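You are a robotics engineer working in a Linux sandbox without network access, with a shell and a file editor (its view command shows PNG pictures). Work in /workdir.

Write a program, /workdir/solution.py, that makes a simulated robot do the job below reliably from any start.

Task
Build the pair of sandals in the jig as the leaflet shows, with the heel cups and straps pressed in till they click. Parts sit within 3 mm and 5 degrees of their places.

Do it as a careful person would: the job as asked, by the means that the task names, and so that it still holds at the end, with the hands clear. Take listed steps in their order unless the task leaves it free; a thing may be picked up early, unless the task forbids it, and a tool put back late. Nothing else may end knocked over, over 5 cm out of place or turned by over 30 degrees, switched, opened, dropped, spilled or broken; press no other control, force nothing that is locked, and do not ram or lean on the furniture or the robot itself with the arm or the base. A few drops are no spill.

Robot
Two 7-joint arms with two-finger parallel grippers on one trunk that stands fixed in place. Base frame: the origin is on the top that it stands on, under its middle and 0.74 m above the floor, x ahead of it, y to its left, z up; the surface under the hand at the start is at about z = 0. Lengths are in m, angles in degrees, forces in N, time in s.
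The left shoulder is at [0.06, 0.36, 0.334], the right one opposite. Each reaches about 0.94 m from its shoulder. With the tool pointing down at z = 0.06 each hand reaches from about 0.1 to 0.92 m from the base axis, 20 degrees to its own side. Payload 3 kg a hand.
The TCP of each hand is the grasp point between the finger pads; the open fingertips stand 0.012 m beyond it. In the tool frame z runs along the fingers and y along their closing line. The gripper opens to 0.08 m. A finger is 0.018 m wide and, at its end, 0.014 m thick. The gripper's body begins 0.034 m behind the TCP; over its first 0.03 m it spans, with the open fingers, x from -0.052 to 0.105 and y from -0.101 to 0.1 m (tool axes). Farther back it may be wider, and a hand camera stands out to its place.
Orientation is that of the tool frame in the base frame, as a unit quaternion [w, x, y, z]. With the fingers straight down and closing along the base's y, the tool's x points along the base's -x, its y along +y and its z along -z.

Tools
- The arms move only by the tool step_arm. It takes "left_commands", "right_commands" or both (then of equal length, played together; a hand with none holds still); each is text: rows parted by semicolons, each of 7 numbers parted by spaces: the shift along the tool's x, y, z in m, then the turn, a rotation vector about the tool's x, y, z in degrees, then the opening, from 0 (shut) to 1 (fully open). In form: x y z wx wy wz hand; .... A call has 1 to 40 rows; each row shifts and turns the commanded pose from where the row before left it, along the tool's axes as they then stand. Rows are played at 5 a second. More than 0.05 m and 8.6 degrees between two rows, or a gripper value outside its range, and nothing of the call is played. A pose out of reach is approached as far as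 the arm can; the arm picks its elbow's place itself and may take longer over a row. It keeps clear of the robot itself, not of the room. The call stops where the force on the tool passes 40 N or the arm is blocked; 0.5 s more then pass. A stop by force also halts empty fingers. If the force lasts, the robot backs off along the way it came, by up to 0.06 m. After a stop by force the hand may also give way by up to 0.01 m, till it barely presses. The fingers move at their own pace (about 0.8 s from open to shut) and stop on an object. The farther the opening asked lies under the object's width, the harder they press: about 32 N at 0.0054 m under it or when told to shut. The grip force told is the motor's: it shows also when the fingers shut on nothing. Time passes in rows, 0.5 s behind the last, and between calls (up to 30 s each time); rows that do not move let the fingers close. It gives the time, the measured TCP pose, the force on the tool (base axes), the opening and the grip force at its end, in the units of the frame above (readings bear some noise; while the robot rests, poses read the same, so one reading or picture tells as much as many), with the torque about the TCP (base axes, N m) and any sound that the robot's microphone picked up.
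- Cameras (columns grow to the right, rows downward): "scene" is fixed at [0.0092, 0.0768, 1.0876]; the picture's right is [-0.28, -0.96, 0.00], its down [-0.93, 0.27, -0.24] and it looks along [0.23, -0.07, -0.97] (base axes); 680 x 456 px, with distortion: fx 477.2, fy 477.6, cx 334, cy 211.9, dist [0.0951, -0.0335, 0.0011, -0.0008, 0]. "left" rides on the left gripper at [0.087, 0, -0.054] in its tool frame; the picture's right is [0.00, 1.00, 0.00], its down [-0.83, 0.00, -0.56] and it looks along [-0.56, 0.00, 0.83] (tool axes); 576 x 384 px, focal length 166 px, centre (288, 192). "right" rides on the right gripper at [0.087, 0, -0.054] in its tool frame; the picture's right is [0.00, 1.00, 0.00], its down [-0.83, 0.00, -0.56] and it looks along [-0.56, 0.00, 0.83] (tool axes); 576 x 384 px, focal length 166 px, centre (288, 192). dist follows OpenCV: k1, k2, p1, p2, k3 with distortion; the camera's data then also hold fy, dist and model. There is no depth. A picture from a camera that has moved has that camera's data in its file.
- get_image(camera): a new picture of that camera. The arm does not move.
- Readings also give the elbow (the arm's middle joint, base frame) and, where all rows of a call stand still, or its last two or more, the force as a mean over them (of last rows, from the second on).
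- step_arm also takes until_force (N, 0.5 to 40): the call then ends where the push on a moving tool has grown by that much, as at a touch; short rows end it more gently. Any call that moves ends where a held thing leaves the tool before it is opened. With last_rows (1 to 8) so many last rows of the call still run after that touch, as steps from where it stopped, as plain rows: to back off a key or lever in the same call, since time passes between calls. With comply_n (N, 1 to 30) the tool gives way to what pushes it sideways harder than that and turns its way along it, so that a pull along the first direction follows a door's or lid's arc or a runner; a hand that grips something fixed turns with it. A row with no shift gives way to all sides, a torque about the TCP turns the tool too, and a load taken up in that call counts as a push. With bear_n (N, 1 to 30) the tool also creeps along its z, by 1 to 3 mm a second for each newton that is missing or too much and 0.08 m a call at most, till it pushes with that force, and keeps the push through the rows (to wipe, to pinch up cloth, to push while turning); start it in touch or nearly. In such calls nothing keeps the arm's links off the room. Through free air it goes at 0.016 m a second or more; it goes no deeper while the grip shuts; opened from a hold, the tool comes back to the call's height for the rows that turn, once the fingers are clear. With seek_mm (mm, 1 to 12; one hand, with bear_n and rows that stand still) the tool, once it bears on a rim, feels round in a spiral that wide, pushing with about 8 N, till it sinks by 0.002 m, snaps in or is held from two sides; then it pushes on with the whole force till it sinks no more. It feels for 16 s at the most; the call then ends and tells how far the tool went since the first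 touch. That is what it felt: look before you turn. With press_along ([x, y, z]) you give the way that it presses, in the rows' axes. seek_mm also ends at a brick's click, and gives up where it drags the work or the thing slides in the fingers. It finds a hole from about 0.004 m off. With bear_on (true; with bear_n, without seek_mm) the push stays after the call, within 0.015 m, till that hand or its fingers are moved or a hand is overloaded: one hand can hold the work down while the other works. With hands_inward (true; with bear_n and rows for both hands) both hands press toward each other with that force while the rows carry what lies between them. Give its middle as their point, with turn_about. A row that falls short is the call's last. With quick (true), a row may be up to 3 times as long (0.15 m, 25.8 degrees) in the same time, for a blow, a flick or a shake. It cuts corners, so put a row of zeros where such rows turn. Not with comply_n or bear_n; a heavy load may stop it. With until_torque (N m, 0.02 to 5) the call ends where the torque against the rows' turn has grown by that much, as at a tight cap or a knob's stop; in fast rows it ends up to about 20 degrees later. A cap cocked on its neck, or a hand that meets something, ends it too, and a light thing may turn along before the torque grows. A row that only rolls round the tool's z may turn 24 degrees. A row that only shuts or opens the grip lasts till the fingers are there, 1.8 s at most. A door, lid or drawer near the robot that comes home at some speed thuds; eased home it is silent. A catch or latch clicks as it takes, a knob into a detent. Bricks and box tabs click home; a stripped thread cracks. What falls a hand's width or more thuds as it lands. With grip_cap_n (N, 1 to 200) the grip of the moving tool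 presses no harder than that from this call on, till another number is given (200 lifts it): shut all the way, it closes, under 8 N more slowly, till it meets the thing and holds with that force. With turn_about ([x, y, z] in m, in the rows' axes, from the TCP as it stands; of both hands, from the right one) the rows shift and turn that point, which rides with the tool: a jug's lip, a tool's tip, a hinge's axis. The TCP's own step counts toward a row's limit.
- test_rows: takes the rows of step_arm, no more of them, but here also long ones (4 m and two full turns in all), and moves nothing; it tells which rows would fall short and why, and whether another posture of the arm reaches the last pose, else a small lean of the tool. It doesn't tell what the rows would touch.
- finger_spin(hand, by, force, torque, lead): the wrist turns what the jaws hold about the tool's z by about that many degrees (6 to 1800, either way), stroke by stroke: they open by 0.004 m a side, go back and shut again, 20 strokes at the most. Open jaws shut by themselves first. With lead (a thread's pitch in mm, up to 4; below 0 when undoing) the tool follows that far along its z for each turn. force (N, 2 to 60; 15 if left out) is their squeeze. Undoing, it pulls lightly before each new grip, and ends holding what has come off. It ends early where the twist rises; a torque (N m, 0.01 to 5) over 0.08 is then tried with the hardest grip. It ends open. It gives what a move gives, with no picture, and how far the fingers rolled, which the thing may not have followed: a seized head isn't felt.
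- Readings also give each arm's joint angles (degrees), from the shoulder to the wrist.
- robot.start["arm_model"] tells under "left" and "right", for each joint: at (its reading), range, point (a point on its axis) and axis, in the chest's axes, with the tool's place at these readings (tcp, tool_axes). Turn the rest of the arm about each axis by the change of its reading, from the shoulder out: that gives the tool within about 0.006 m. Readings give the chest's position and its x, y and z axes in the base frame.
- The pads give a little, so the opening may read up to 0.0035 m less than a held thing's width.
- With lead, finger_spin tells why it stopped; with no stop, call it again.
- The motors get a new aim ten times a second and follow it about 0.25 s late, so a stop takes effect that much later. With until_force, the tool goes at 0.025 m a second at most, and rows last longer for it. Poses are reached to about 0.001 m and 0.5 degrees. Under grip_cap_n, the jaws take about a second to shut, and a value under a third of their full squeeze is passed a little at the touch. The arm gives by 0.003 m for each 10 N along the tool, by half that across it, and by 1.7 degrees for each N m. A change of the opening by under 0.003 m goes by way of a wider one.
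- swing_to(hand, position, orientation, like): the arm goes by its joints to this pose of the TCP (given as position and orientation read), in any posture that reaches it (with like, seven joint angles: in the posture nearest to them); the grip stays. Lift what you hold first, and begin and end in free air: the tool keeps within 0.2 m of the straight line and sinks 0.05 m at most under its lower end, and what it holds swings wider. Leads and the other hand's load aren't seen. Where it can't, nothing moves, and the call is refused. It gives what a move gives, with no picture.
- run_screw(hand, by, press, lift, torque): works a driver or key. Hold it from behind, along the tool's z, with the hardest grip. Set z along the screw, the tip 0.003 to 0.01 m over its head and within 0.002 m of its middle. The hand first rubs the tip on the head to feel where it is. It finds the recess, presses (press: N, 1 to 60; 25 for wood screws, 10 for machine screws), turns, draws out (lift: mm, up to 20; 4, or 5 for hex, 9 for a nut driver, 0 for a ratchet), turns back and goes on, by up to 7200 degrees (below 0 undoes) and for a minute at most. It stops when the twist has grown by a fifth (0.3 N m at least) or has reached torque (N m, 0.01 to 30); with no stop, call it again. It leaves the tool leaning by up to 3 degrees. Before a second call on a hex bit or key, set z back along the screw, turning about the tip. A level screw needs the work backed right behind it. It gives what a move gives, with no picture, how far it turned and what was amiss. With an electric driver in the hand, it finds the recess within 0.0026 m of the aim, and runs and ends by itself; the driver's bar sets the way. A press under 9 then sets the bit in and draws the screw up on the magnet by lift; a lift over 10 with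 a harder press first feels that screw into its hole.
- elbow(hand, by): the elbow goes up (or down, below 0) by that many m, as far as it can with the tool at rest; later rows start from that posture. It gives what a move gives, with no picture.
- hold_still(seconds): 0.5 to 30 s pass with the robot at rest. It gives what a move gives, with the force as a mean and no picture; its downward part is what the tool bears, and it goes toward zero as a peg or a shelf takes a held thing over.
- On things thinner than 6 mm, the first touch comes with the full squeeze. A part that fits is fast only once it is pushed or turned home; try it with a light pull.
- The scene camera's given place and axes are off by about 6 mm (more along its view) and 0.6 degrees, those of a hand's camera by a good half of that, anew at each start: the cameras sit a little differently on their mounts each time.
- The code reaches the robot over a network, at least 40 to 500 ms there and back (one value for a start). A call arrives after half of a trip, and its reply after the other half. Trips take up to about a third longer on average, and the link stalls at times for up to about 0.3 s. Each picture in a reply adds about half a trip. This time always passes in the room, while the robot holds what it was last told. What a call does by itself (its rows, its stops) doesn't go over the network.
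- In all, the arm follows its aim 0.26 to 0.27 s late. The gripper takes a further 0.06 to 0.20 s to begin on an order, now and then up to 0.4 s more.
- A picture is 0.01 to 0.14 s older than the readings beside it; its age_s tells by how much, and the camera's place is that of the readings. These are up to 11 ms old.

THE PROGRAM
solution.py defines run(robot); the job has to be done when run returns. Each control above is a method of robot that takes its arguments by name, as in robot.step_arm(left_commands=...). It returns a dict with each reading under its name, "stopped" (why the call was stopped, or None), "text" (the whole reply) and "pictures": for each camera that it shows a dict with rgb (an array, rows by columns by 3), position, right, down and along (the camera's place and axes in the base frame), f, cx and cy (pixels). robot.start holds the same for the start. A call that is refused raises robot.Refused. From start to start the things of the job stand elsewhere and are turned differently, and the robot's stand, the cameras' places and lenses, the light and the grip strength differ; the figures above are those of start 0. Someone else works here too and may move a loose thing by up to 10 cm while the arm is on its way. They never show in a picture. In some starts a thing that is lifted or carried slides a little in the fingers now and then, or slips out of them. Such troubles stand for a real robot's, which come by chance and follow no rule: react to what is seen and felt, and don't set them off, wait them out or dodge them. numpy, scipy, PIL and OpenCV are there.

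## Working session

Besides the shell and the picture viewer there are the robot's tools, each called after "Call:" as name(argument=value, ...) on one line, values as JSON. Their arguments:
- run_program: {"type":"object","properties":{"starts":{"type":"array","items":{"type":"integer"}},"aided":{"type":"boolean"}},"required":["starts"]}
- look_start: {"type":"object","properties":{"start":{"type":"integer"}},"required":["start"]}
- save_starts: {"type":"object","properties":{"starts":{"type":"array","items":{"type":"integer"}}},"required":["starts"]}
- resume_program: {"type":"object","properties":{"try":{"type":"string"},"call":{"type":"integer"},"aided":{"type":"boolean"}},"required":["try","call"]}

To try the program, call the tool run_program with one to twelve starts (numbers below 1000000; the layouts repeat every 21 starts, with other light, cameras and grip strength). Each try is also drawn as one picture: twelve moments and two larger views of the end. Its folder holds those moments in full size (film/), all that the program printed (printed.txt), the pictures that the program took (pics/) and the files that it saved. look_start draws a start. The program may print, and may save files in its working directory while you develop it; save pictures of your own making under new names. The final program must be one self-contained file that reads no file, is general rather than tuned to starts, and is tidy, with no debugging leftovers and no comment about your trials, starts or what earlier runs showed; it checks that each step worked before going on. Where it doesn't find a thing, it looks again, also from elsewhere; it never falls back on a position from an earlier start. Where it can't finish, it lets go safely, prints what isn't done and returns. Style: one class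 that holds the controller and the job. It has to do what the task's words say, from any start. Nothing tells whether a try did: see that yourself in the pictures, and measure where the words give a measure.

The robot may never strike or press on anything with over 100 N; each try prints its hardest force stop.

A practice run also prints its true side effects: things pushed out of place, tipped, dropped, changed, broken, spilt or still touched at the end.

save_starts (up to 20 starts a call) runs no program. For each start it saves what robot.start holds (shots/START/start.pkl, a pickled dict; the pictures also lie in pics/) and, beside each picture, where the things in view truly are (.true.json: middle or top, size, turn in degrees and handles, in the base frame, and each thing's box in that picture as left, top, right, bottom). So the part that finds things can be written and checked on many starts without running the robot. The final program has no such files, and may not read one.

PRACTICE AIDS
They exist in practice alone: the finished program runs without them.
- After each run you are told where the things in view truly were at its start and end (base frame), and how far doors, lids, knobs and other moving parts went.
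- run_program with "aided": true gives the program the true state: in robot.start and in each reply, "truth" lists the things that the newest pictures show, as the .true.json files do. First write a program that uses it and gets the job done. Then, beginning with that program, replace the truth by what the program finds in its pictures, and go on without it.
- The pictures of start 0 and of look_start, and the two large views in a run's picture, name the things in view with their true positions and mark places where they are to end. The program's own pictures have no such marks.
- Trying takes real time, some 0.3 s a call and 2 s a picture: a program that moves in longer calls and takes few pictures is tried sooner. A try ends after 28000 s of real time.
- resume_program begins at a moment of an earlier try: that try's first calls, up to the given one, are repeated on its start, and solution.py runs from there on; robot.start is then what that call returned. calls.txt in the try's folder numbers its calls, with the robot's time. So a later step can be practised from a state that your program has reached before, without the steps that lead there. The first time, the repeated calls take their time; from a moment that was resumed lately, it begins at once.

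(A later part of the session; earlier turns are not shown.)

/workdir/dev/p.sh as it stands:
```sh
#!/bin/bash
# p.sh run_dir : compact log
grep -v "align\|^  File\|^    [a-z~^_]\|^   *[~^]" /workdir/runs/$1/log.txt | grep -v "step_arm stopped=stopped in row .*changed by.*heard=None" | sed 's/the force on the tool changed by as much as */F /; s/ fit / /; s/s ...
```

```bash
cd /workdir && cat src/10_things.py
```

```text
# ---------------------------------------------------------------- the kit (x to the toes, z up; left sandal)

MM = .001
OUTLINE = MM * np.array([
    (-92.8, -4.8), (-92, -8.5), (-90.5, -13.5), (-87.9, -19.2), (-85.6, -22), (-79.7, -25.9), (-74.7, -27.6),
    (-65.8, -28.1), (-51.8, -27.7), (-44.8, -26.3), (-36.8, -24.1), (-29.8, -22.8), (-15.8, -21), (-8.7, -20.8),
    (-2.6, -22.1), (4.4, -25), (13.4, -29.3), (25.3, -36.4), (29.2, -38.1), (35.1, -39.2), (48.2, -39.7),
    (56.2, -39), (61.2, -37.4), (71.1, -33.1), (77, -29.7), (83.2, -25.7), (88.2, -20.8), (90.3, -17.9),
    (92.5, -13), (92.6, 6), (92.1, 8), (89.7, 12.1), (83.3, 18.5), (75.3, 24.2), (64.4, 30.9), (56.3, 34.9),
    (50.3, 36.7), (42.3, 38.4), (31.3, 39.3), (24.2, 38.4), (14.2, 36.2), (5.2, 33.6), (-1.8, 31), (-10.8, 28.8),
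    (-21.8, 27.7), (-30.8, 27.1), (-52.7, 28), (-66.8, 27.6), (-73.8, 26.7), (-79.8, 24.4), (-85.5, 20.8),
    (-88.2, 17.1), (-90.6, 12), (-92.5, 5)])
PEG_HOLES = MM * np.array([(-84.1, -.7, 3.05), (-53.6, -21.2, 3.05), (-53.6, 19.8, 3.05), (11, 29.2, 3.25),
                           (11, -21.8, 3.25), (51.7, 29.4, 3.25), (51.7, -32.7, 3.25)])
CUSHION_HOLE = MM * np.array([-63, -.7, 14])
PEG = .0183
SOLES = {'outsole': .006, 'midsole': .009, 'footbed': .005}
PEGGED = ('heel cup', 'instep strap', 'toe strap')
STEPS = (*SOLES, 'cushion', *PEGGED)
SEATS = {'outsole': (0, .0527, .021), 'midsole': (0, .0527, .027), 'footbed': (0, .0527, .036),     # in the jig
         'cushion': (-.063, -.0007, 0), 'heel cup': (-.06605, -.0007, .005),                          # on the footbed
         'instep strap': (.011, .0037, .005), 'toe strap': (.0517, -.00165, .005)}
ENTRY = {'outsole': .029, 'midsole': .023, 'footbed': .014, 'cushion': .005} | dict.fromkeys(PEGGED, PEG)
SYMMETRY = {'cushion': 20, 'instep strap': 180, 'toe strap': 180}
TINTS = {'jig': (.4, .4, .4), 'outsole': (-.4, -.4, -.4), 'midsole': (0, .3, .8), 'footbed': (1, .2, -.8),
         'cushion': (.5, .5, -1), 'heel cup': (.75, -2.4, 1.05), 'instep strap': (1, -.8, -.2),
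         'toe strap': (-1, .2, .8)}    # the colour weights that fall across each thing's outline


def both_sides(boxes):
    boxes = np.array(boxes, float)
    return np.concatenate([boxes, np.sort(boxes * [1, -1, 1], 1)])


# The bench, from the table under the jig's middle: the table, the board, the jig's plate, then on both
# sides a rack, the soles' two rails and a cushion's stand. Beyond it lies what the arms keep out of.
BENCH = np.concatenate([
    [((-2, -2, -1), (2, 2, 0)), ((-.155, -.43, -.01), (.155, .43, .009)), ((-.12, -.105, 0), (.12, .105, .021))],
    both_sides([((-.151, .19, 0), (-.074, .42, .029)), ((-.018, .148, 0), (-.01, .408, .017)),
                ((.09, .148, 0), (.098, .408, .017)), ((-.123, .147, 0), (-.107, .163, .017))])])
BEYOND = [((.36, -2, -1), (2, 2, 2)), ((-2, -2, -1), (2, -.63, 2)), ((-2, .585, -1), (2, 2, .05)),
          ((-2, .76, -1), (2, 2, .3))]
PINS = both_sides([((x - .003, .0497 + y, .02), (x + .003, .0557 + y, .05)) for x, y in MM * np.array(
    [(85.3, -27.8), (85.3, 21.7), (30.5, -41.6), (30.5, 42.9), (-89, -23.1), (-89, 22.4)])])
JIG_BALLS = np.array([(*pin.mean(0)[:2], z, .003) for pin in PINS for z in (.03, .039, .047)]
                     + [(*p, 0) for p in box_edges(*BENCH[2], .03) if p[2] > .02])
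RACK_POINTS = np.array([p for box in BENCH[3:] for p in box_edges(*box, .03) if p[2] > .02])


def room_distance(points):
    """How far points (bench frame) are from the bench, the leaning leaflet and the room around them."""
    x, y, z = np.moveaxis(points, -1, 0)
    leaflet = np.maximum(np.maximum(.94 * (.168 + .36 * z - x), z - .27), np.abs(y) - .38)
    nearest = np.minimum(box_distance(points, BEYOND), np.minimum(leaflet, z - .029))
    low = z < .07
    nearest[low] = np.minimum(box_distance(points[low], np.concatenate([BENCH, BEYOND])), leaflet[low])
    return nearest


def ring(x, y, radius, z, corners=12):
    angles = np.linspace(0, 2 * np.pi, corners, endpoint=False)
    return np.c_[x + radius * np.cos(angles), y + radius * np.sin(angles), np.full(corners, z)]


def solid_edges(sections):
    """The edges of a solid swept through cross-sections, as rows of start, end and the two faces' normals."""
    after = np.roll(sections, -1, 1)
    sides = unit(np.cross(after[:-1] + after[1:] - sections[:-1] - sections[1:],
                          sections[1:] + after[1:] - sections[:-1] - after[:-1]))
    sides *= np.sign(((sections[:-1] - sections[:-1].mean(1, keepdims=True)) * sides).sum((1, 2)))[:, None, None]
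    caps = [np.broadcast_to(unit((sections[i] - sections[j]).mean(0)), (1,) + sections.shape[1:])
            for i, j in ((0, 1), (-1, -2))]
    faces = np.concatenate([caps[0], sides, caps[1]])
    return np.concatenate([np.stack([sections[:-1], sections[1:], sides, np.roll(sides, 1, 1)], 2),
                           np.stack([sections, after, faces[:-1], faces[1:]], 2)]).reshape(-1, 4, 3)


def line_edges(loop, hollow=False):
    """The edges of a loop on a top face; they show from every side above it."""
    after = np.roll(loop, -1, 0)
    outward = unit(np.cross(after - loop, (0, 0, 1)))
    outward *= np.sign(((loop - loop.mean(0)) * outward).sum()) * (-1 if hollow else 1)
    return np.stack([loop, after, outward * .01 + (0, 0, 1), outward * .01 - (0, 0, 1)], 1)


def along(edges, spacing):
    """Evenly spaced points on edges, and the edge that each lies on."""
    counts = np.maximum(1, np.round(norm(edges[:, 1] - edges[:, 0], axis=1) / spacing)).astype(int)
    index = np.repeat(np.arange(len(edges)), counts)
    share = np.concatenate([(np.arange(count) + .5) / count for count in counts])[:, None]
    return edges[index, 0] * (1 - share) + edges[index, 1] * share, index


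def thinned(points, spacing):
    """The points that are left where none may be nearer to another than this."""
    tree, keep = cKDTree(points), np.ones(len(points), bool)
    for i, point in enumerate(points):
        if keep[i]:
            keep[tree.query_ball_point(point, spacing)] = False
            keep[i] = True
    return points[keep]


def make_model(kind, edges, skin=(), solids=(), pegs=(), spacing=.0015):
    """A thing's shape: sampled edges to fit to pictures, and points on its skin to keep the hands off."""
    posts = [np.array([ring(x, y, .0023, 0), ring(x, y, .0023, .003 - PEG), ring(x, y, .001, -PEG)]) for x, y in pegs]
    every = np.concatenate([edges] + [solid_edges(post) for post in posts])
    points, index = along(every, spacing)
    body = np.vstack([points[index < len(edges)], np.reshape(skin, (-1, 3))])
    tips = np.reshape([(x, y, -PEG) for x, y in pegs], (-1, 3))
    fine = np.vstack([tips, body, points[index >= len(edges)]])
    return SimpleNamespace(
        kind=kind, points=points, tangents=unit(every[index, 1] - every[index, 0]), faces=every[index, 2:],
        on_peg=index >= len(edges), solids=list(solids), posts=posts, tips=tips, spacing=spacing,
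        tints=np.where(index[:, None] < len(edges), TINTS[kind], TINTS['outsole']),
        body=thinned(body, .006), cloud=thinned(fine, .005 if pegs or kind == 'footbed' else .009), fine=thinned(fine, .0015),
        middle=(body.min(0) + body.max(0)) / 2)


def swept_model(kind, solids, pegs):
    skin = [along(np.stack([solid, np.roll(solid, -1, 1)], 2).reshape(-1, 2, 3), .002)[0] for solid in solids]
    return make_model(kind, np.concatenate([solid_edges(solid) for solid in solids]), np.vstack(skin), solids, pegs)


def grasps_round(model, middle, closing, depths, cost, reach=.04):
    """Grasps that close along an axis on a point, coming from all round that axis."""
    first = unit(np.cross(closing, (1, 0, 0) if abs(closing[0]) < .9 else (0, 1, 0)))
    angles = np.radians(np.arange(0, 360, 15))[:, None]
    ways = first * np.cos(angles) + np.cross(closing, first) * np.sin(angles)
    for depth in depths:
        for tool in frames(middle - ways * (.002 + depth), closing, ways):
            yield from grasps_at(model, tool, cost + 1500 * depth, reach)


def grasps_at(model, tool, cost, reach=.04, spare=.014):
    """The grasp at a tool pose, centred on what lies between the pads, with the camera to either side."""
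    local = apply(inv(tool), model.fine)
    held = local[(np.abs(local - (0, 0, .002)) < (.009, reach, .01)).all(1), 1]
    if len(held) < 6 or np.ptp(held) > max(.0085, 4 * reach - .04):
        return
    width, centre = np.ptp(held), (held.max() + held.min()) / 2
    opening, local = min(width + spare, WIDEST - .001), local - (0, centre, 0)
    passing = np.concatenate([local[::2] + (0, 0, back) for back in (0, .012, .03)])
    if hand_distance(local, width).min() > -.0008 and hand_distance(passing, opening).min() > .0025:
        for flip in (0, 180):
            yield tool @ shift(y=centre) @ turn('z', flip), width, opening, cost + 4000 * width * (width < .01)


def by_the_pegs(model):
    """Grasps on each peg, closing on it from four sides."""
    for tip in model.tips:
        for closing in ring(0, 0, 1, 0, 8)[:4]:
            yield from grasps_round(model, tip + (0, 0, .007), closing, (.003,), 50, .009)


def with_grasps(model, *sets):
    tools, widths, openings, costs = map(np.array, zip(*(grasp for grasps in sets for grasp in grasps)))
    model.grasps = SimpleNamespace(tools=tools, widths=widths, openings=openings, costs=costs)
    return model


def joined(sets):
    """One set of arrays from several."""
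    return SimpleNamespace(**{name: np.concatenate([vars(one)[name] for one in sets]) for name in vars(sets[0])})


def chosen(arrays, index):
    return SimpleNamespace(**{name: values[index] for name, values in vars(arrays).items()})


def varied(model, index, strays):
    """Grasps that stray a little from regular ones, and how safe each is: its bite, and its room round the part."""
    regular = chosen(model.grasps, index)
    tools = regular.tools @ nudge(strays)
    local = np.float32(apply(inv(tools), model.fine[::2]))
    x, y, z = np.moveaxis(local, -1, 0)
    bite = np.minimum(.009 - np.abs(x), .011 - np.abs(z - .001)) * (np.abs(y) < regular.widths[:, None] / 2 + .008)
    low, high = np.where(bite > 0, y, .04).min(1, keepdims=True), np.where(bite > 0, y, -.04).max(1, keepdims=True)
    widths, centres = np.abs(high - low)[:, 0], (high + low) / 2 * (0, 1, 0, 0, 0, 0)
    openings = np.minimum(widths + .009, WIDEST - .001)
    safety = np.min([(bite * (np.abs(y - side) < .002)).max(1) - .002 for side in (low, high)] + [
        hand_distance(local[:, ::2] - centres[:, None, :3] + (0, 0, back), openings).min(1) for back in (0, .01, .025)], 0)
    costs = regular.costs + 60 + 250 * norm(strays[:, [3, 5]], axis=1)
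    return (SimpleNamespace(tools=tools @ nudge(centres), widths=widths, openings=openings, costs=costs),
            np.where(np.abs(widths - regular.widths) < .004, safety, -1))


def strap_model(kind, span, height):
    """An arched band on two flanged feet, each with a peg."""
    angles = np.linspace(0, np.pi, 400)
    arch = np.c_[0 * angles, span * np.sign(np.cos(angles)) * np.abs(np.cos(angles)) ** .77,
                 .0023 + (height - .0023) * np.abs(np.sin(angles)) ** .77]
    length = np.r_[0, np.cumsum(norm(np.diff(arch, axis=0), axis=1))]
    arch = np.stack([np.interp(np.linspace(0, length[-1], 25), length, axis) for axis in arch.T], 1)
    outward = unit(np.cross(np.gradient(arch, axis=0), (1, 0, 0)))
    corners = ((1, 1), (-1, 1), (-1, -1), (1, -1))
    band = np.stack([arch + (.01 * a, 0, 0) + outward * .0015 * b for a, b in corners], 1)
    feet = [np.array([[(.0097 * a, y + .004 * b, z) for a, b in corners] for z in (0, .0023)]) for y in (span, -span)]
    model = swept_model(kind, [band] + feet, [(0, span), (0, -span)])
    model.top = arch[12] + (0, 0, .0015)
    across = [grasps_round(model, arch[i], np.array([1.0, 0, 0]), (0, .004), 2.5 * abs(i - 12))
              for i in range(3, 22, 3)]
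    pinches = [grasps_round(model, arch[i], outward[i], (.003, .006), 0, .009)
               for i in (3, 4, 6, 10, 12, 14, 18, 20, 21)]
    by_the_feet = grasps_round(model, np.array([0, 0, .001]), np.array([0, 1.0, 0]), (.003, .008), 30)
    return with_grasps(model, *across, *pinches, by_the_feet, by_the_pegs(model),
                       grasps_at(model, shift(z=TIP + .0045) @ DOWN, 25))


def cup_model():
    """A wall bent to a U, highest at the back, on three pegs."""
    angles = np.radians(np.arange(0, 91, 15))
    half = np.r_[np.c_[2 - 20.15 * np.cos(angles), 20.45 * np.sin(angles), 0 * angles],
                 [(x, 20.5, 0) for x in (5.5, 9, 12.4, 15.9, 19.3)]]
    line = MM * np.r_[half[:0:-1] * (1, -1, 1), half]
    heights = MM * np.array([32.1, 31.4, 30.5, 29.7, 28.9, 26.4, 23.9, 22.6, 21.6, 19.1, 15.5, 11.9])
    rise = np.r_[heights[:0:-1], heights][:, None] * (0, 0, 1)
    outward = unit(np.cross((0, 0, 1), np.gradient(line, axis=0)))
    wall = np.stack([line + outward * .00215 * a + rise * b for a, b in ((1, 0), (1, 1), (-1, 1), (-1, 0))], 1)
    model = swept_model('heel cup', [wall], [(-.018, 0), (.0124, .0205), (.0124, -.0205)])
    model.top = np.array([-.013, 0, .0321])
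    across = [grasps_round(model, MM * np.array(point), np.array([0, 1.0, 0]), (0, .004), 0)
              for point in ((4, 0, 14), (7, 0, 10))]
    pinches = [grasps_round(model, line[i] + rise[i] - (0, 0, .009), outward[i], (0, .003), 10, .009)
               for i in (4, 7, 9, 11, 13, 15, 18)]
    edgeways = [grasps_round(model, line[i] + rise[i] / 2, np.array([0, 0, 1.0]), (0,), 60) for i in (6, 8, 14, 16)]
    return with_grasps(model, *across, *pinches, *edgeways, by_the_pegs(model))


def sole_model(kind, side):
    """A flat sole with its holes, gripped across the waist."""
    mirror, thickness = (1, SIDE[side], 1), SOLES[kind]
    bottom = np.c_[OUTLINE, np.zeros(len(OUTLINE))] * mirror
    top = bottom + (0, 0, thickness)
    holes = {'outsole': [], 'midsole': PEG_HOLES, 'footbed': [*PEG_HOLES, CUSHION_HOLE]}[kind]
    rim = solid_edges(np.array([bottom, top]))[len(top):] if kind == 'outsole' else line_edges(top)
    edges = np.concatenate([rim] + [line_edges(ring(*hole * mirror, thickness, 14 if hole[2] < .01 else 36), True)
                                    for hole in holes])
    skin = [bottom] + [along(line_edges(top * (1, share, 1)), .003)[0] for share in (.07, .2, .33, .47, .6, .73, .87)]
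    model = make_model(kind, edges, np.vstack(skin), spacing=.002)
    model.outline, model.inside = top, top * (.45, .5, 1)
    model.boxes = np.array([((a, -half, 0), (b, half, thickness - .0015))
                            for a, b, half in ((-.094, 0, .029), (0, .07, .04), (.07, .094, .031))])
    return with_grasps(model, *(
        grasps_at(model, shift(x, 0, TIP + tips) @ turn('z', yaw * SIDE[side]) @ DOWN, cost + 12000 * (tips + .0015),
                  spare=.011)
        for x, yaw, cost in ((-.018, 3.7, 0), (-.01, 4, 25), (-.03, 5, 20), (-.042, 5.4, 45), (-.058, 0, 60))
        for tips in (-.0015, .0015)))


def cushion_model():
    """A disc with a chamfer below and a low dome."""
    disc = np.array([ring(0, 0, radius, z, 36) for radius, z in MM * np.array(
        [(11.5, 0), (12.8, 1.5), (12.8, 6.8), (6, 7.8)])])
    model = make_model('cushion', solid_edges(disc), (), [disc])
    model.top = np.array([0, 0, .0083])
    return with_grasps(model, *(grasps_at(model, shift(z=TIP + tips) @ turn('z', yaw) @ DOWN, cost)
                                for yaw in range(0, 180, 20) for tips, cost in ((.004, 0), (.0055, 60))))


def jig_model():
    """The jig's dark plate with its two light footprints."""
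    prints = [np.c_[(OUTLINE + (0, .0527)) * (1, side), np.full(len(OUTLINE), .021)] for side in (1, -1)]
    plate = np.array([(.1192 * a, .1042 * b, .021) for a, b in ((1, 1), (-1, 1), (-1, -1), (1, -1))])
    rim = solid_edges(np.array([plate * (1, 1, 0), plate]))[8:]
    model = make_model('jig', np.concatenate([line_edges(loop) for loop in prints] + [rim]), spacing=.003)
    model.tints[(np.abs(model.points[:, :2]) > plate[0, :2] - .001).any(1)] = -1, 0, .3
    model.outline = plate
    return model


def make_models():
    """The model of each thing, under its kind and the sandal's side."""
    shared = [cushion_model(), cup_model(), strap_model('instep strap', .0255, .0397),
              strap_model('toe strap', .0311, .0266)]
    models = {(model.kind, side): model for model in shared for side in HANDS}
    return models | {(kind, side): sole_model(kind, side) for kind in SOLES for side in HANDS}
```

```bash
cd /workdir && dev/p.sh 035_start0 | head -90
```

```text
 14 c3 jig 0.7899 [0.3643 -0.1281 0.0007 -0.0001 -0.0001 -0.0084]
 24 c8 jig 0.9203 [0.3637 -0.1058 0.0014 0.0006 0.0001 -0.0021]
 96 c53 calibrated [0.8926 0.7525 0.7793 0.7422 0.8026 0.8937 0.8762 0.7606 0.8345 0.7943 0.836 0. 0.7539 0.8285 0.8859 0.8462 0.5867 0.8802 0.7573 0.8389] [0.3669 -0.110
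 96 c53 f001 left outsole 0.685 doubt 0.2554 moved 490.6 [45.1 376.1 15.9 -0. 0. 0.1]
 96 c53 f002 right outsole 0.7649 doubt 0.2922 moved 638.3 [45.3 -376.5 16.3 0. 0. -0. ]
 96 c53 f003 left midsole 0.8439 doubt 0.193 moved 418 [44.9 180.2 16.7 -0. 0. -0. ]
 96 c53 f004 right midsole 0.8318 doubt 0.2473 moved 504.5 [44.7 -180.8 17.3 -0. -0. -0. ]
 96 c53 f005 left footbed 0.8146 doubt 0.2639 moved 444.6 [44.8 277.8 16.4 -0. -0. -0. ]
 96 c53 f006 right footbed 0.7997 doubt 0.263 moved 566.6 [44.9 -278.3 16.4 0. -0. 0. ]
 96 c53 f007 left cushion 0.7916 doubt 3.403 moved 366.2 [-115.1 -154.9 16.8 0.2 0. 0.3]
 96 c53 f008 right cushion 0.7495 doubt 3.57 moved 256.3 [-114.9 154.9 16.6 0. 0.1 -0.6]
 96 c53 f009 left instep strap 0.6992 doubt 0.4782 moved 311.7 [-183.8 -78.8 12.3 26.1 73.9 -20.6]
 96 c53 f010 right instep strap 0.636 doubt 0.7139 moved 329.7 [-190.7 370.5 10.5 121.2 9.9 -126.9]
 96 c53 f011 left toe strap 0.7551 doubt 0.4568 moved 568.9 [68.4 443.4 19.5 0.1 -0. 83.2]
 96 c53 f012 right toe strap 0.7823 doubt 1.009 moved 693 [16.5 -463.8 18.5 -1.9 -1.6 5. ]
 96 c53 f013 left heel cup 0.786 doubt 0.754 moved 297.1 [-183.4 287.3 18.7 0. -1.2 -172.2]
 96 c53 f014 right heel cup 0.7501 doubt 0.4877 moved 431.6 [-177. -231.9 20.7 20. 7.9 107.1]
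==== left outsole from call 53
 96 c53 pick plan left 0 79.22 onward 51.87 width 0.04992 tool z [0.0006 -0.0002 -1. ]
 134 c57 f015 left outsole 0.8802 doubt 0.3689 moved 1.407 [45.8 375.2 15.3 0.1 -0.1 -0. ]
 140 c60 gripped left 0.0513 0.04992 [0.0002 -0.0006 0.0003 0. 0.0041 0.002 ] [-0.1, -0.1, 1.5]
 144 c63 f016 left outsole 0.8221 doubt 1.087 moved 1.344 [45.5 375. 80.4 -0.2 -0.1 0. ]
 151 c69 f017 left outsole 0.741 doubt 0.8706 moved 3.134 [-0.2 53.8 67.7 -1. 0.4 1. ]
 151 c69 jig check 0.8537 doubt 0.188 [-0.2566 0.0434 0.0569 0.1262 -0.025 0.4653]
 153 c72 f018 left outsole 0.8355 doubt 0.7083 moved 0.5193 [-0.2 52.6 53.3 -0.4 0. -0.4]
 153 c72 jig check 0.8258 doubt 0.1866 [-0.1028 -0.0446 -0.1473 -0.0031 0.0646 1.2319]
 155 c75 f019 left outsole 0.7767 doubt 0.7383 moved 0.5611 [-0. 52.1 53. 0. -0. -0. ]
 155 c75 jig check 0.8197 doubt 0.1917 [0.0719 0.0026 -0.0146 -0.013 -0.002 -0.0717]
 163 c76 lowered row 31 (left hand): 3.888 [0.761 1.1669] [-0.4, -0.7, 0.9] 
 166 c80 f020 left outsole 0.782 doubt 0.3354 moved 3.058 [1.5 53.6 19.8 -0. 0. -0.8]
Trying again: there is no room to grip a outsole.
 make_room:1603 <- complete:1843
 182 c88 f021 left outsole 0.8416 doubt 0.2918 moved 1.535 [1.3 54.4 20.4 -1.1 0.2 -0.8]
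Trying again: there is no room to grip a outsole.
 make_room:1603 <- complete:1843
 193 c94 f022 left outsole 0.8222 doubt 0.3238 moved 1.47 [1.1 53.7 20.2 0.5 0. -0.7]
==== right outsole from call 94
 193 c94 pick plan right 10 175 onward 45.25 width 0.05154 tool z [0.0007 -0.0001 -1. ]
 202 c99 f023 right outsole 0.899 doubt 0.3808 moved 1.444 [45.2 -375.6 15.9 0.3 -0.1 -0.2]
 207 c102 gripped right 0.0516 0.05154 [0.0001 -0.0004 -0.0001 0.0018 -0.0022 -0.0035] [0.0, 0.4, -0.1]
 211 c105 f024 right outsole 0.8393 doubt 0.3683 moved 0.8061 [46.6 -375.6 80. -0. 0. 0.2]
 224 c113 f025 right outsole 0.6775 doubt 0.4396 moved 2.129 [0.1 -52.8 68.8 1.6 -0.2 0.2]
 224 c113 jig check 0.6784 doubt 0.2184 [-0.6983 -0.3309 0.1186 -0.0767 0.041 -2.306 ]
 226 c116 f026 right outsole 0.8018 doubt 0.32 moved 5.24 [-0.5 -54.4 52.7 -0. 0.6 -1.3]
 226 c116 jig check 0.648 doubt 0.2383 [-0.0944 0.0927 -0.0601 -0.0125 -0.1043 0.1849]
 228 c119 f027 right outsole 0.7856 doubt 0.36 moved 1.604 [-0. -52.6 53.7 0.3 -0.1 0.4]
 228 c119 jig check 0.6213 doubt 0.2427 [-0.1283 0.1419 -0.093 -0.0266 0.0101 -0.0919]
 235 c122 lowered row 13 (right hand) 21.06 [0.5828 -0.706 ] [0.9, -0.1, -0.1] 
 240 c123 lowered row 22 (right hand) 0.8368 [1.2975 -0.8192] [0.3, -0.6, -0.2] 
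 243 c127 f028 right outsole 0.6863 doubt 0.3266 moved 1.582 [1.3 -52.8 20.4 -0. 0. 0.2]
Both outsoles are in place.
==== left midsole from call 127
 243 c127 pick plan right 0 40.12 onward 19.6 width 0.04992 tool z [0.0007 -0.0005 -1. ]
 258 c134 f029 left midsole 0.9148 doubt 0.2796 moved 1.135 [46. 181.2 17.3 0.1 0. -0. ]
 263 c137 gripped right 0.0505 0.04992 [0.0004 -0.0005 0.0001 0.0016 -0.0036 0.0016] [0.8, 1.4, 0.9]
 268 c140 f030 left midsole 0.8833 doubt 0.3271 moved 0.7402 [46.7 181. 81.8 0. 0.1 -0. ]
 278 c148 f031 left midsole 0.7773 doubt 0.2668 moved 0.4965 [-0.1 52.4 67.9 0.1 0.2 0.1]
 278 c148 jig check 0.8734 doubt 0.2786 [0.1034 0.6107 0.0665 0.0042 0.0018 -0.4217]
 280 c151 f032 left midsole 0.7929 doubt 0.2534 moved 0.6613 [0.3 52.5 53.2 0.1 0.1 0.1]
 280 c151 jig check 0.8796 doubt 0.2984 [0.2102 -0.1918 0.0469 -0.0134 0.0088 0.3727]
 287 c152 lowered row 26 (right hand) 2.139 [0.7047 -0.384 ] [0.0, 0.1, -0.2] 
 291 c156 f033 left midsole 0.7793 doubt 0.2537 moved 1.102 [0.7 52.6 27.5 0. 0.1 0.3]
==== right midsole from call 156
 291 c156 pick plan right 0 38.22 onward 22.45 width 0.04992 tool z [0.0013 -0.0002 -1. ]
 303 c163 f034 right midsole 0.8878 doubt 0.2841 moved 0.3918 [45.7 -180.7 17.3 0.1 0. -0. ]
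 309 c167 gripped right 0.0509 0.04992 [-0.0002 -0.0005 0. 0.0011 -0.002 0.0026] [-0.3, -0.5, -0.3]
 313 c170 f035 right midsole 0.8559 doubt 0.368 moved 1.023 [46.1 -181.9 81.6 -0.2 0. -0.2]
 324 c178 f036 right midsole 0.8121 doubt 0.2922 moved 0.7584 [0.3 -52.8 68.5 -0. 0.1 -0.2]
 324 c178 jig check 0.7741 doubt 0.3016 [0.0325 -0.5284 -0.0783 -0.0042 -0.0269 0.1372]
 328 c183 f037 right midsole 0.8392 doubt 0.2951 moved 0.676 [0.2 -52.2 53.6 -0. 0.1 -0.2]
 328 c183 jig check 0.7615 doubt 0.4337 [-0.0973 -0.1403 0.0485 0.0185 0.0502 -0.1071]
 330 c186 f038 right midsole 0.8271 doubt 0.2824 moved 0.45 [0.1 -52.8 53.3 0.1 0. -0.2]
 330 c186 jig check 0.7748 doubt 0.4069 [0.0768 0.3144 0.0341 -0.0096 -0.0244 0.0195]
 337 c187 lowered row 26 (right hand) 1.953 [0.0562 -0.1044] [1.0, 1.0, 0.1] 
 340 c191 f039 right midsole 0.8127 doubt 0.2499 moved 1.035 [0.5 -53.1 27.6 -0.1 0. 0.1]
Both midsoles are in place.
==== left footbed from call 191
 340 c191 pick plan right 0 46.6 onward 21.9 width 0.04992 tool z [0.0008 -0.0004 -1. ]
 354 c197 f040 left footbed 0.8348 doubt 0.2948 moved 0.5527 [45.4 278.1 16.9 0.1 -0. -0.1]
 361 c202 gripped right 0.0501 0.04992 [-0.0002 -0.0005 -0.001 -0.0007 0.0034 0.0004] [-0.4, 0.3, 0.3]
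 366 c205 f041 left footbed 0.8271 doubt 0.3253 moved 1.808 [44.9 278.8 80.5 -0. 0.1 0.5]
 373 c211 f042 left footbed 0.8086 doubt 0.2558 moved 0.4866 [-0.3 51.9 68.1 0.1 0.2 0.1]
 373 c211 jig check 0.8127 doubt 0.3086 [-0.0683 0.2484 0.2806 -0.0145 -0.0068 -0.4489]
 376 c215 f043 left footbed 0.7877 doubt 0.2619 moved 0.5607 [-0.3 52.4 52.9 0.1 0.3 0. ]
 376 c215 jig check 0.8684 doubt 0.4167 [0.0878 -0.1978 -0.1564 0.0368 0.0363 0.1782]
 382 c216 lowered None 0.9463 [-0.4733 -0.2684] [0.0, 0.1, 1.0] 
 385 c220 f044 left footbed 0.7776 doubt 0.275 moved 0.5828 [-0.5 53. 36.1 0. 0.1 -0. ]
==== right footbed from call 220
 385 c220 pick plan right 0 44.39 onward 24.02 width 0.04992 tool z [0.0009 -0. -1. ]
 392 c224 f045 right footbed 0.8118 doubt 0.2944 moved 0.8379 [46.1 -277.9 16.9 0. -0.1 0. ]
```

View /workdir/runs/035_start0/film.png

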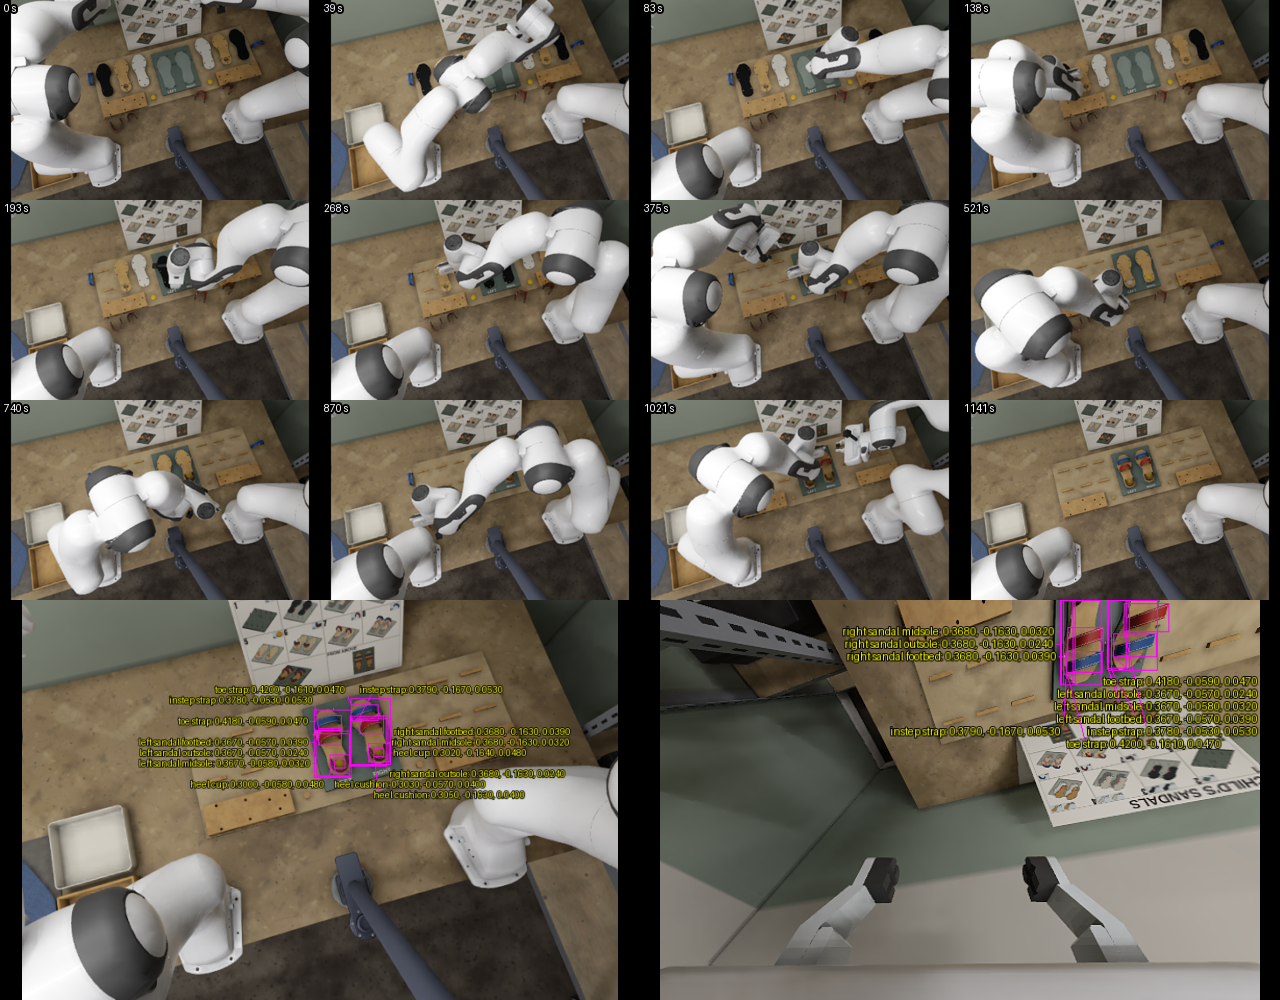

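```bash
cd /workdir && dev/p.sh 035_start6 | grep -n -B14 -A16 "slipped out" | cut -c1-190; echo ------; dev/p.sh 035_start6 250 | grep -n "stopped=" | grep -v "changed by\|stopped=None" | head
```

```text
127- 554 c312 f067 right footbed 0.9037 doubt 0.3544 moved 0.4846 [1.8 -52. 35.7 0.1 0. -0.3]
128- 557 c315 f068 right heel cup 0.7599 doubt 0.7474 moved 0.6668 [-63.8 -50.6 62.3 0.3 0. -0.1]
129- 557 c315 f069 right footbed 0.8826 doubt 0.3567 moved 0.1698 [1.8 -52.1 35.7 0. 0.1 -0.2]
130- 564 c316 lowered row 20 (left hand): 3.866 [0.4256 0.5114] [0.0, 0.9, 0.4] 
131- 568 c319 lowered None 1.469 [-0.564 -2.0596] [1.2, -1.1, -0.2] 
132- c320 step_arm stopped=row 6 (left hand): F was asked; the comman heard=S
133- 570 c320 pushed row 6 (left hand): 0.3615 [1.1, 2.4, 1.8] S
134- 574 c324 f070 right heel cup 0.7045 doubt 0.4447 moved 1.944 [-64.6 -53. 40.6 0. 0.1 -0.2]
135-==== left heel cup from call 324
136- 586 c330 f071 left heel cup 0.8644 doubt 0.5151 moved 0.6694 [-179.6 318.5 17.4 0.2 0.2 -50.1]
137- 586 c330 pick plan right 476 179.2 onward 36.81 width 0.04611 tool z [-0.4964 0.5312 -0.6865]
138- 614 c335 f072 left heel cup 0.8321 doubt 0.6601 moved 0.3781 [-179.8 318.5 17.3 0.3 0.3 -49.8]
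139- 621 c339 gripped right 0.0452 0.04611 [0.0007 -0.0002 0.0006 0.0014 -0.0013 -0.0011] [-0.5, -0.2, 0.3]
140- c341 step_arm stopped=row 4 (right hand): the held thing left the tool; the commanded pose is now the meas heard=None
141:Trying again: the heel cup slipped out of the right hand.
142- check_hold:1186 <- glide:1172 <- pick:1589 <- complete:1842
143- 646 c354 f073 left heel cup 0.6924 doubt 3.613 moved 105.3 [-192.3 340.3 13.9 -54. -0.5 162.9]
144- 656 c359 f074 left heel cup 0.4828 doubt 1.107 moved 7.19 [-191.9 336.9 10.8 -56.1 -6.5 164.5]
145- 656 c359 f075 left heel cup 0.8646 doubt 0.4061 moved 62.84 [-184.3 340.4 19.4 -6.9 -90.2 4.9]
146- 656 c359 pick plan right 554 373.8 onward inf width 0.004236 tool z [-0.6763 -0.0259 -0.7362]
147- 692 c365 f076 left heel cup 0.8886 doubt 0.5567 moved 0.752 [-184.6 340.7 18.9 -7. -90.4 4.8]
148- 698 c368 gripped right 0.003 0.004236 [-0. 0.0001 -0.0007 0.0031 0.0039 -0.0011] [-0.1, -0.2, 0.2]
149- 702 c371 f077 left heel cup 0.6277 doubt 1.081 moved 13.53 [-180.4 338. 74.5 -7.6 -98.4 6.6]
150- 702 c371 offers 178 140.3
151- 715 c377 f078 left heel cup 0.8111 doubt 0.4053 moved 7.703 [-5.4 -88.3 206.9 -38.2 -25.6 -47.5]
152- 715 c377 pick plan left 44 53.21 onward 28.57 width 0.0453 tool z [-0.2084 -0.3383 -0.9177]
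153- 724 c381 f079 left heel cup 0.7166 doubt 0.4265 moved 0.9365 [-5.1 -88.4 207.1 -38.6 -25.7 -47.6]
154- 730 c384 gripped left 0.0448 0.0453 [0.0004 -0.0002 0.0006 -0.0006 0.0036 -0.0013] [0.2, 0.3, 0.4]
155- 734 c387 f080 left heel cup 0.8 doubt 0.4688 moved 0.7878 [-5.1 -87.8 207.5 -38.7 -25.9 -47.7]
156- 747 c395 f081 left heel cup 0.7014 doubt 0.4193 moved 1.126 [-65.2 52.1 77.6 -0.3 -0. 0.1]
157- 747 c395 f082 left footbed 0.7547 doubt 0.4333 moved 0.9313 [1.6 53.2 35.8 0. 0. 0.1]
------
132: c320 step_arm stopped=row 6 (left hand): F was asked; the comman heard=S
140: c341 step_arm stopped=row 4 (right hand): the held thing left the tool; the commanded pose is now the meas heard=None
161: c400 step_arm stopped=row 6 (left hand): F was asked; the comman heard=S
175: c437 step_arm stopped=row 22 (right hand): F was asked; the comm heard=S
194: c492 step_arm stopped=row 21 (left hand): F was asked; the comma heard=S
216: c555 step_arm stopped=row 21 (left hand): F was asked; the comma heard=S
245: c641 step_arm stopped=row 7 (right hand): F was asked; the comma heard=S
259: c659 step_arm stopped=row 9 (left hand): the force on the tool passed its limit at 42 N (the readings are heard=None
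```

```bash
cd /workdir && dev/p.sh 035_start17 | awk '/==== left toe strap/,0' | cut -c1-170 | head -110
```

```text
==== left toe strap from call 514
 863 c519 f114 left toe strap 0.9144 doubt 0.6096 moved 1.088 [-212.9 296.5 18. 0.5 -0.3 -56.1]
 863 c519 pick plan right 827 105.6 onward 20.08 width 0.065 tool z [0.0071 0.0051 -1. ]
 875 c523 f115 left toe strap 0.8366 doubt 0.5501 moved 1.179 [-213.8 296.6 17.3 0.3 -0.2 -56.3]
 881 c526 gripped right 0.0637 0.065 [0. -0.0009 0.0001 -0.0027 0.0023 0.0027] [-0.1, 0.2, -0.2]
 885 c529 f116 left toe strap 0.8199 doubt 0.5023 moved 1.217 [-213.7 296.2 81.5 -0.8 -1.6 -56.3]
 896 c537 f117 left toe strap 0.7777 doubt 0.4191 moved 0.9447 [51.7 49.1 76.2 -0.7 -0.1 179.9]
 896 c537 f118 left footbed 0.7712 doubt 0.3994 moved 0.2633 [-0.7 51.1 35.4 -0.2 -0. 0.2]
 899 c540 f119 left toe strap 0.7549 doubt 0.4708 moved 0.9404 [51.1 49.3 61.8 -0.9 -0.8 -179.6]
 899 c540 f120 left footbed 0.7036 doubt 0.416 moved 0.2911 [-0.6 51.2 35.4 -0.2 0. 0.2]
 c541 step_arm stopped=row 22 (right hand): F was asked; the comm heard=S
 906 c541 lowered row 22 (right hand) 0.5916 [0.5602 0.2186] [-0.5, 0.2, 1.8] S
 909 c545 f121 left toe strap 0.8006 doubt 0.4735 moved 0.9459 [52. 49.7 40.5 -0.1 -0.3 -179.8]
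==== right toe strap from call 545
 927 c554 f122 right toe strap 0.7526 doubt 0.6729 moved 1.632 [-200.2 -352.2 9.4 65.7 70.1 -65.8]
 927 c554 pick plan right 580 1097 onward inf width 0.005828 tool z [-0.2145 0.1066 -0.9709]
 927 c554 pick plan right 580 1097 onward inf width 0.005828 tool z [-0.2145 0.1066 -0.9709]
 952 c560 f123 right toe strap 0.6061 doubt 0.6185 moved 0.5843 [-200.1 -352.2 9.2 65.8 70.8 -65.8]
 957 c563 gripped right 0.0055 0.005828 [-0.0001 0.0007 0. 0.002 0.0025 -0.0043] [-0.3, 0.2, 1.2]
 961 c566 f124 right toe strap 0.8974 doubt 0.6839 moved 1.572 [-201.5 -351. 73.4 66. 72.7 -66.4]
 961 c566 offers 0 None
 refused c568 swing_to it found no way there; nothing moved [-17. 10. -5. 163. -61. -7. 37.]
 refused c569 swing_to it found no way there; nothing moved [-5. -9. -23. 153. -85. -11. -11.]
 refused c571 swing_to it found no way there; nothing moved [-9. -3. -17. 156. -77. -10. 5.]
 refused c572 swing_to it found no way there; nothing moved [-43. 11. 18. 162. -65. -5. 29.]
Trying again: the toe strap could not be handed over.
 offer:1645 <- complete:1832
 991 c582 f125 right toe strap 0.7805 doubt 0.3559 moved 1.915 [49.7 -329.4 18.8 -99. 44.6 97.5]
 991 c582 pick plan right 758 356.6 onward inf width 0.003984 tool z [0.0122 -0.0056 -0.9999]
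 991 c582 pick plan right 551 369.2 onward inf width 0.004788 tool z [-0.1973 -0.158 -0.9675]
 1018 c586 f126 right toe strap 0.8631 doubt 0.6245 moved 1.398 [48.8 -329.7 18.4 -99. 44.5 98.4]
 1023 c589 gripped right 0.0034 0.004788 [-0.0007 0.0002 -0.0002 0.0017 0.0031 0.0035] [-0.9, 0.5, 0.9]
 1027 c592 f127 right toe strap 0.8868 doubt 0.6469 moved 2.305 [49.5 -329.5 83.3 -100.1 44.2 98.7]
 1027 c592 offers 41 252.5
 1051 c602 f128 right toe strap 0.8454 doubt 0.348 moved 1.409 [-66.3 57.7 180.3 -5.8 67.2 71.6]
 1051 c602 pick plan left 53 183.6 onward 84.54 width 0.02 tool z [-0.16 -0.7379 -0.6557]
Trying again: the left arm found no way to its goal.
 travel:1152 <- pick:1564 <- complete:1834
 1051 c602 offers 38 269.9
 1079 c610 f129 right toe strap 0.8051 doubt 0.4374 moved 0.9194 [6.5 129.5 163. -4.9 65.1 9.1]
 1079 c610 pick plan left 53 189.6 onward 84.54 width 0.02 tool z [-0.6906 -0.6214 -0.37 ]
 1090 c616 f130 right toe strap 0.8369 doubt 0.457 moved 1.501 [5.8 129.6 162.9 -5.3 64.9 10.5]
 1095 c619 gripped left 0.0196 0.02 [-0.0002 0.0003 0.0004 0.0049 0.0032 0.0024] [0.3, 1.2, 0.3]
 1099 c622 f131 right toe strap 0.8708 doubt 1.45 moved 0.5514 [6. 129.9 162.6 -4.9 64.8 10.2]
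 1099 c622 offers 0 None
Trying again: the toe strap could not be handed over.
 offer:1645 <- complete:1832
 1138 c639 f132 right toe strap 0.03402 doubt 2.532 moved 8.739 [42.7 209.2 30.8 -1.2 7.9 -55.1]
 1138 c639 f133 right toe strap 0.8409 doubt 0.321 moved 71.4 [26.6 232.9 18.6 -90.1 52.4 91.2]
 1138 c639 pick plan right 735 336.2 onward inf width 0.003984 tool z [-0.0099 0.0064 -0.9999]
 1138 c639 pick plan right 735 336.2 onward inf width 0.003984 tool z [-0.0099 0.0064 -0.9999]
 1172 c646 f134 right toe strap 0.8239 doubt 0.662 moved 1.52 [25.5 233.4 18.1 -46.5 -80.6 -46.6]
 1178 c650 gripped right 0.0035 0.003984 [0.0006 0.0004 -0.0007 -0.0027 -0.0034 -0.0017] [0.7, 0.2, 0.1]
 1182 c653 f135 right toe strap 0.8588 doubt 0.8292 moved 0.9337 [25.2 233.5 81.8 -46.7 -80.8 -46.5]
 1182 c653 offers 68 143.9
 1190 c657 f136 right toe strap 0.8143 doubt 0.4552 moved 1.452 [-52.5 195.3 189.1 -81.3 -57.5 -105.6]
 1190 c657 pick plan left 827 77.76 onward 25.04 width 0.065 tool z [-0.5155 -0.845 -0.1426]
 1198 c661 f137 right toe strap 0.7461 doubt 0.3826 moved 0.49 [-52.4 195.6 189.2 -80.8 -57.5 -105.2]
 1205 c665 gripped left 0.0637 0.065 [0.0009 0. -0.001 -0.0001 0.0005 0.0006] [0.9, 1.0, -0.6]
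 1209 c668 f138 right toe strap 0.7621 doubt 0.4858 moved 0.7655 [-52.2 195.4 189.1 -80.6 -57.9 -106.2]
 1222 c677 f139 right toe strap 0.753 doubt 0.5225 moved 1.597 [52.3 -51.1 76.3 -2.3 0.3 -179.9]
 1222 c677 f140 right footbed 0.7694 doubt 0.413 moved 0.7067 [0.7 -52.7 35.5 0.2 -0.3 -0.4]
 1224 c680 f141 right toe strap 0.7558 doubt 0.5265 moved 0.654 [52.1 -51.1 61.9 -0.2 -0.4 179.8]
 1224 c680 f142 right footbed 0.7202 doubt 0.4268 moved 0.6619 [0.2 -52.5 35.3 0.3 -0.3 -0.5]
 c681 step_arm stopped=row 22 (left hand): F was asked; the comma heard=S
 1231 c681 lowered row 22 (left hand): 0.6137 [0.9243 0.0093] [-0.9, 2.1, -0.9] S
 1235 c685 f143 right toe strap 0.7657 doubt 0.5823 moved 1.226 [52.9 -51.5 40.9 -0.3 -0.4 179.8]
Both toe straps are in place.
 1248 c692 f144 left footbed 0.6973 doubt 0.3282 moved 0.4699 [-0.5 51.3 35.7 -0.2 -0. 0.2]
 1248 c692 f145 left cushion 0.7757 doubt 0.8512 moved 1.03 [-64.5 50.2 35.5 -0.1 0.2 -0.1]
 1248 c692 f146 left heel cup 0.8211 doubt 0.3618 moved 1.15 [-66.6 50.8 40.9 -0.1 0.2 -0. ]
 1248 c692 f147 left instep strap 0.7765 doubt 0.3935 moved 0.8714 [10.3 55.4 41.4 -0.2 -0.5 -179.6]
 1248 c692 f148 left toe strap 0.8179 doubt 0.3947 moved 1.579 [51.2 50.4 41.4 0.4 -0.6 -180. ]
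 1268 c700 f149 right footbed 0.7093 doubt 0.2815 moved 0.7907 [-0. -52.9 35.7 0.2 -0.2 -0.6]
 1268 c700 f150 right cushion 0.8365 doubt 0.6182 moved 0.1588 [-63.2 -51.1 35.2 0.1 -0.1 -0.4]
 1268 c700 f151 right heel cup 0.7682 doubt 0.2935 moved 0.6809 [-66. -51.9 40.7 -0. 0.3 -0.4]
 1268 c700 f152 right instep strap 0.7467 doubt 0.384 moved 0.8571 [11.1 -56.7 41.4 -0.1 0.2 0.4]
 1268 c700 f153 right toe strap 0.7883 doubt 0.5105 moved 1.065 [52.1 -50.9 40.7 -0.6 -0.7 179.6]
Both sandals are built.
real 1566 s, cpu 340 s
```

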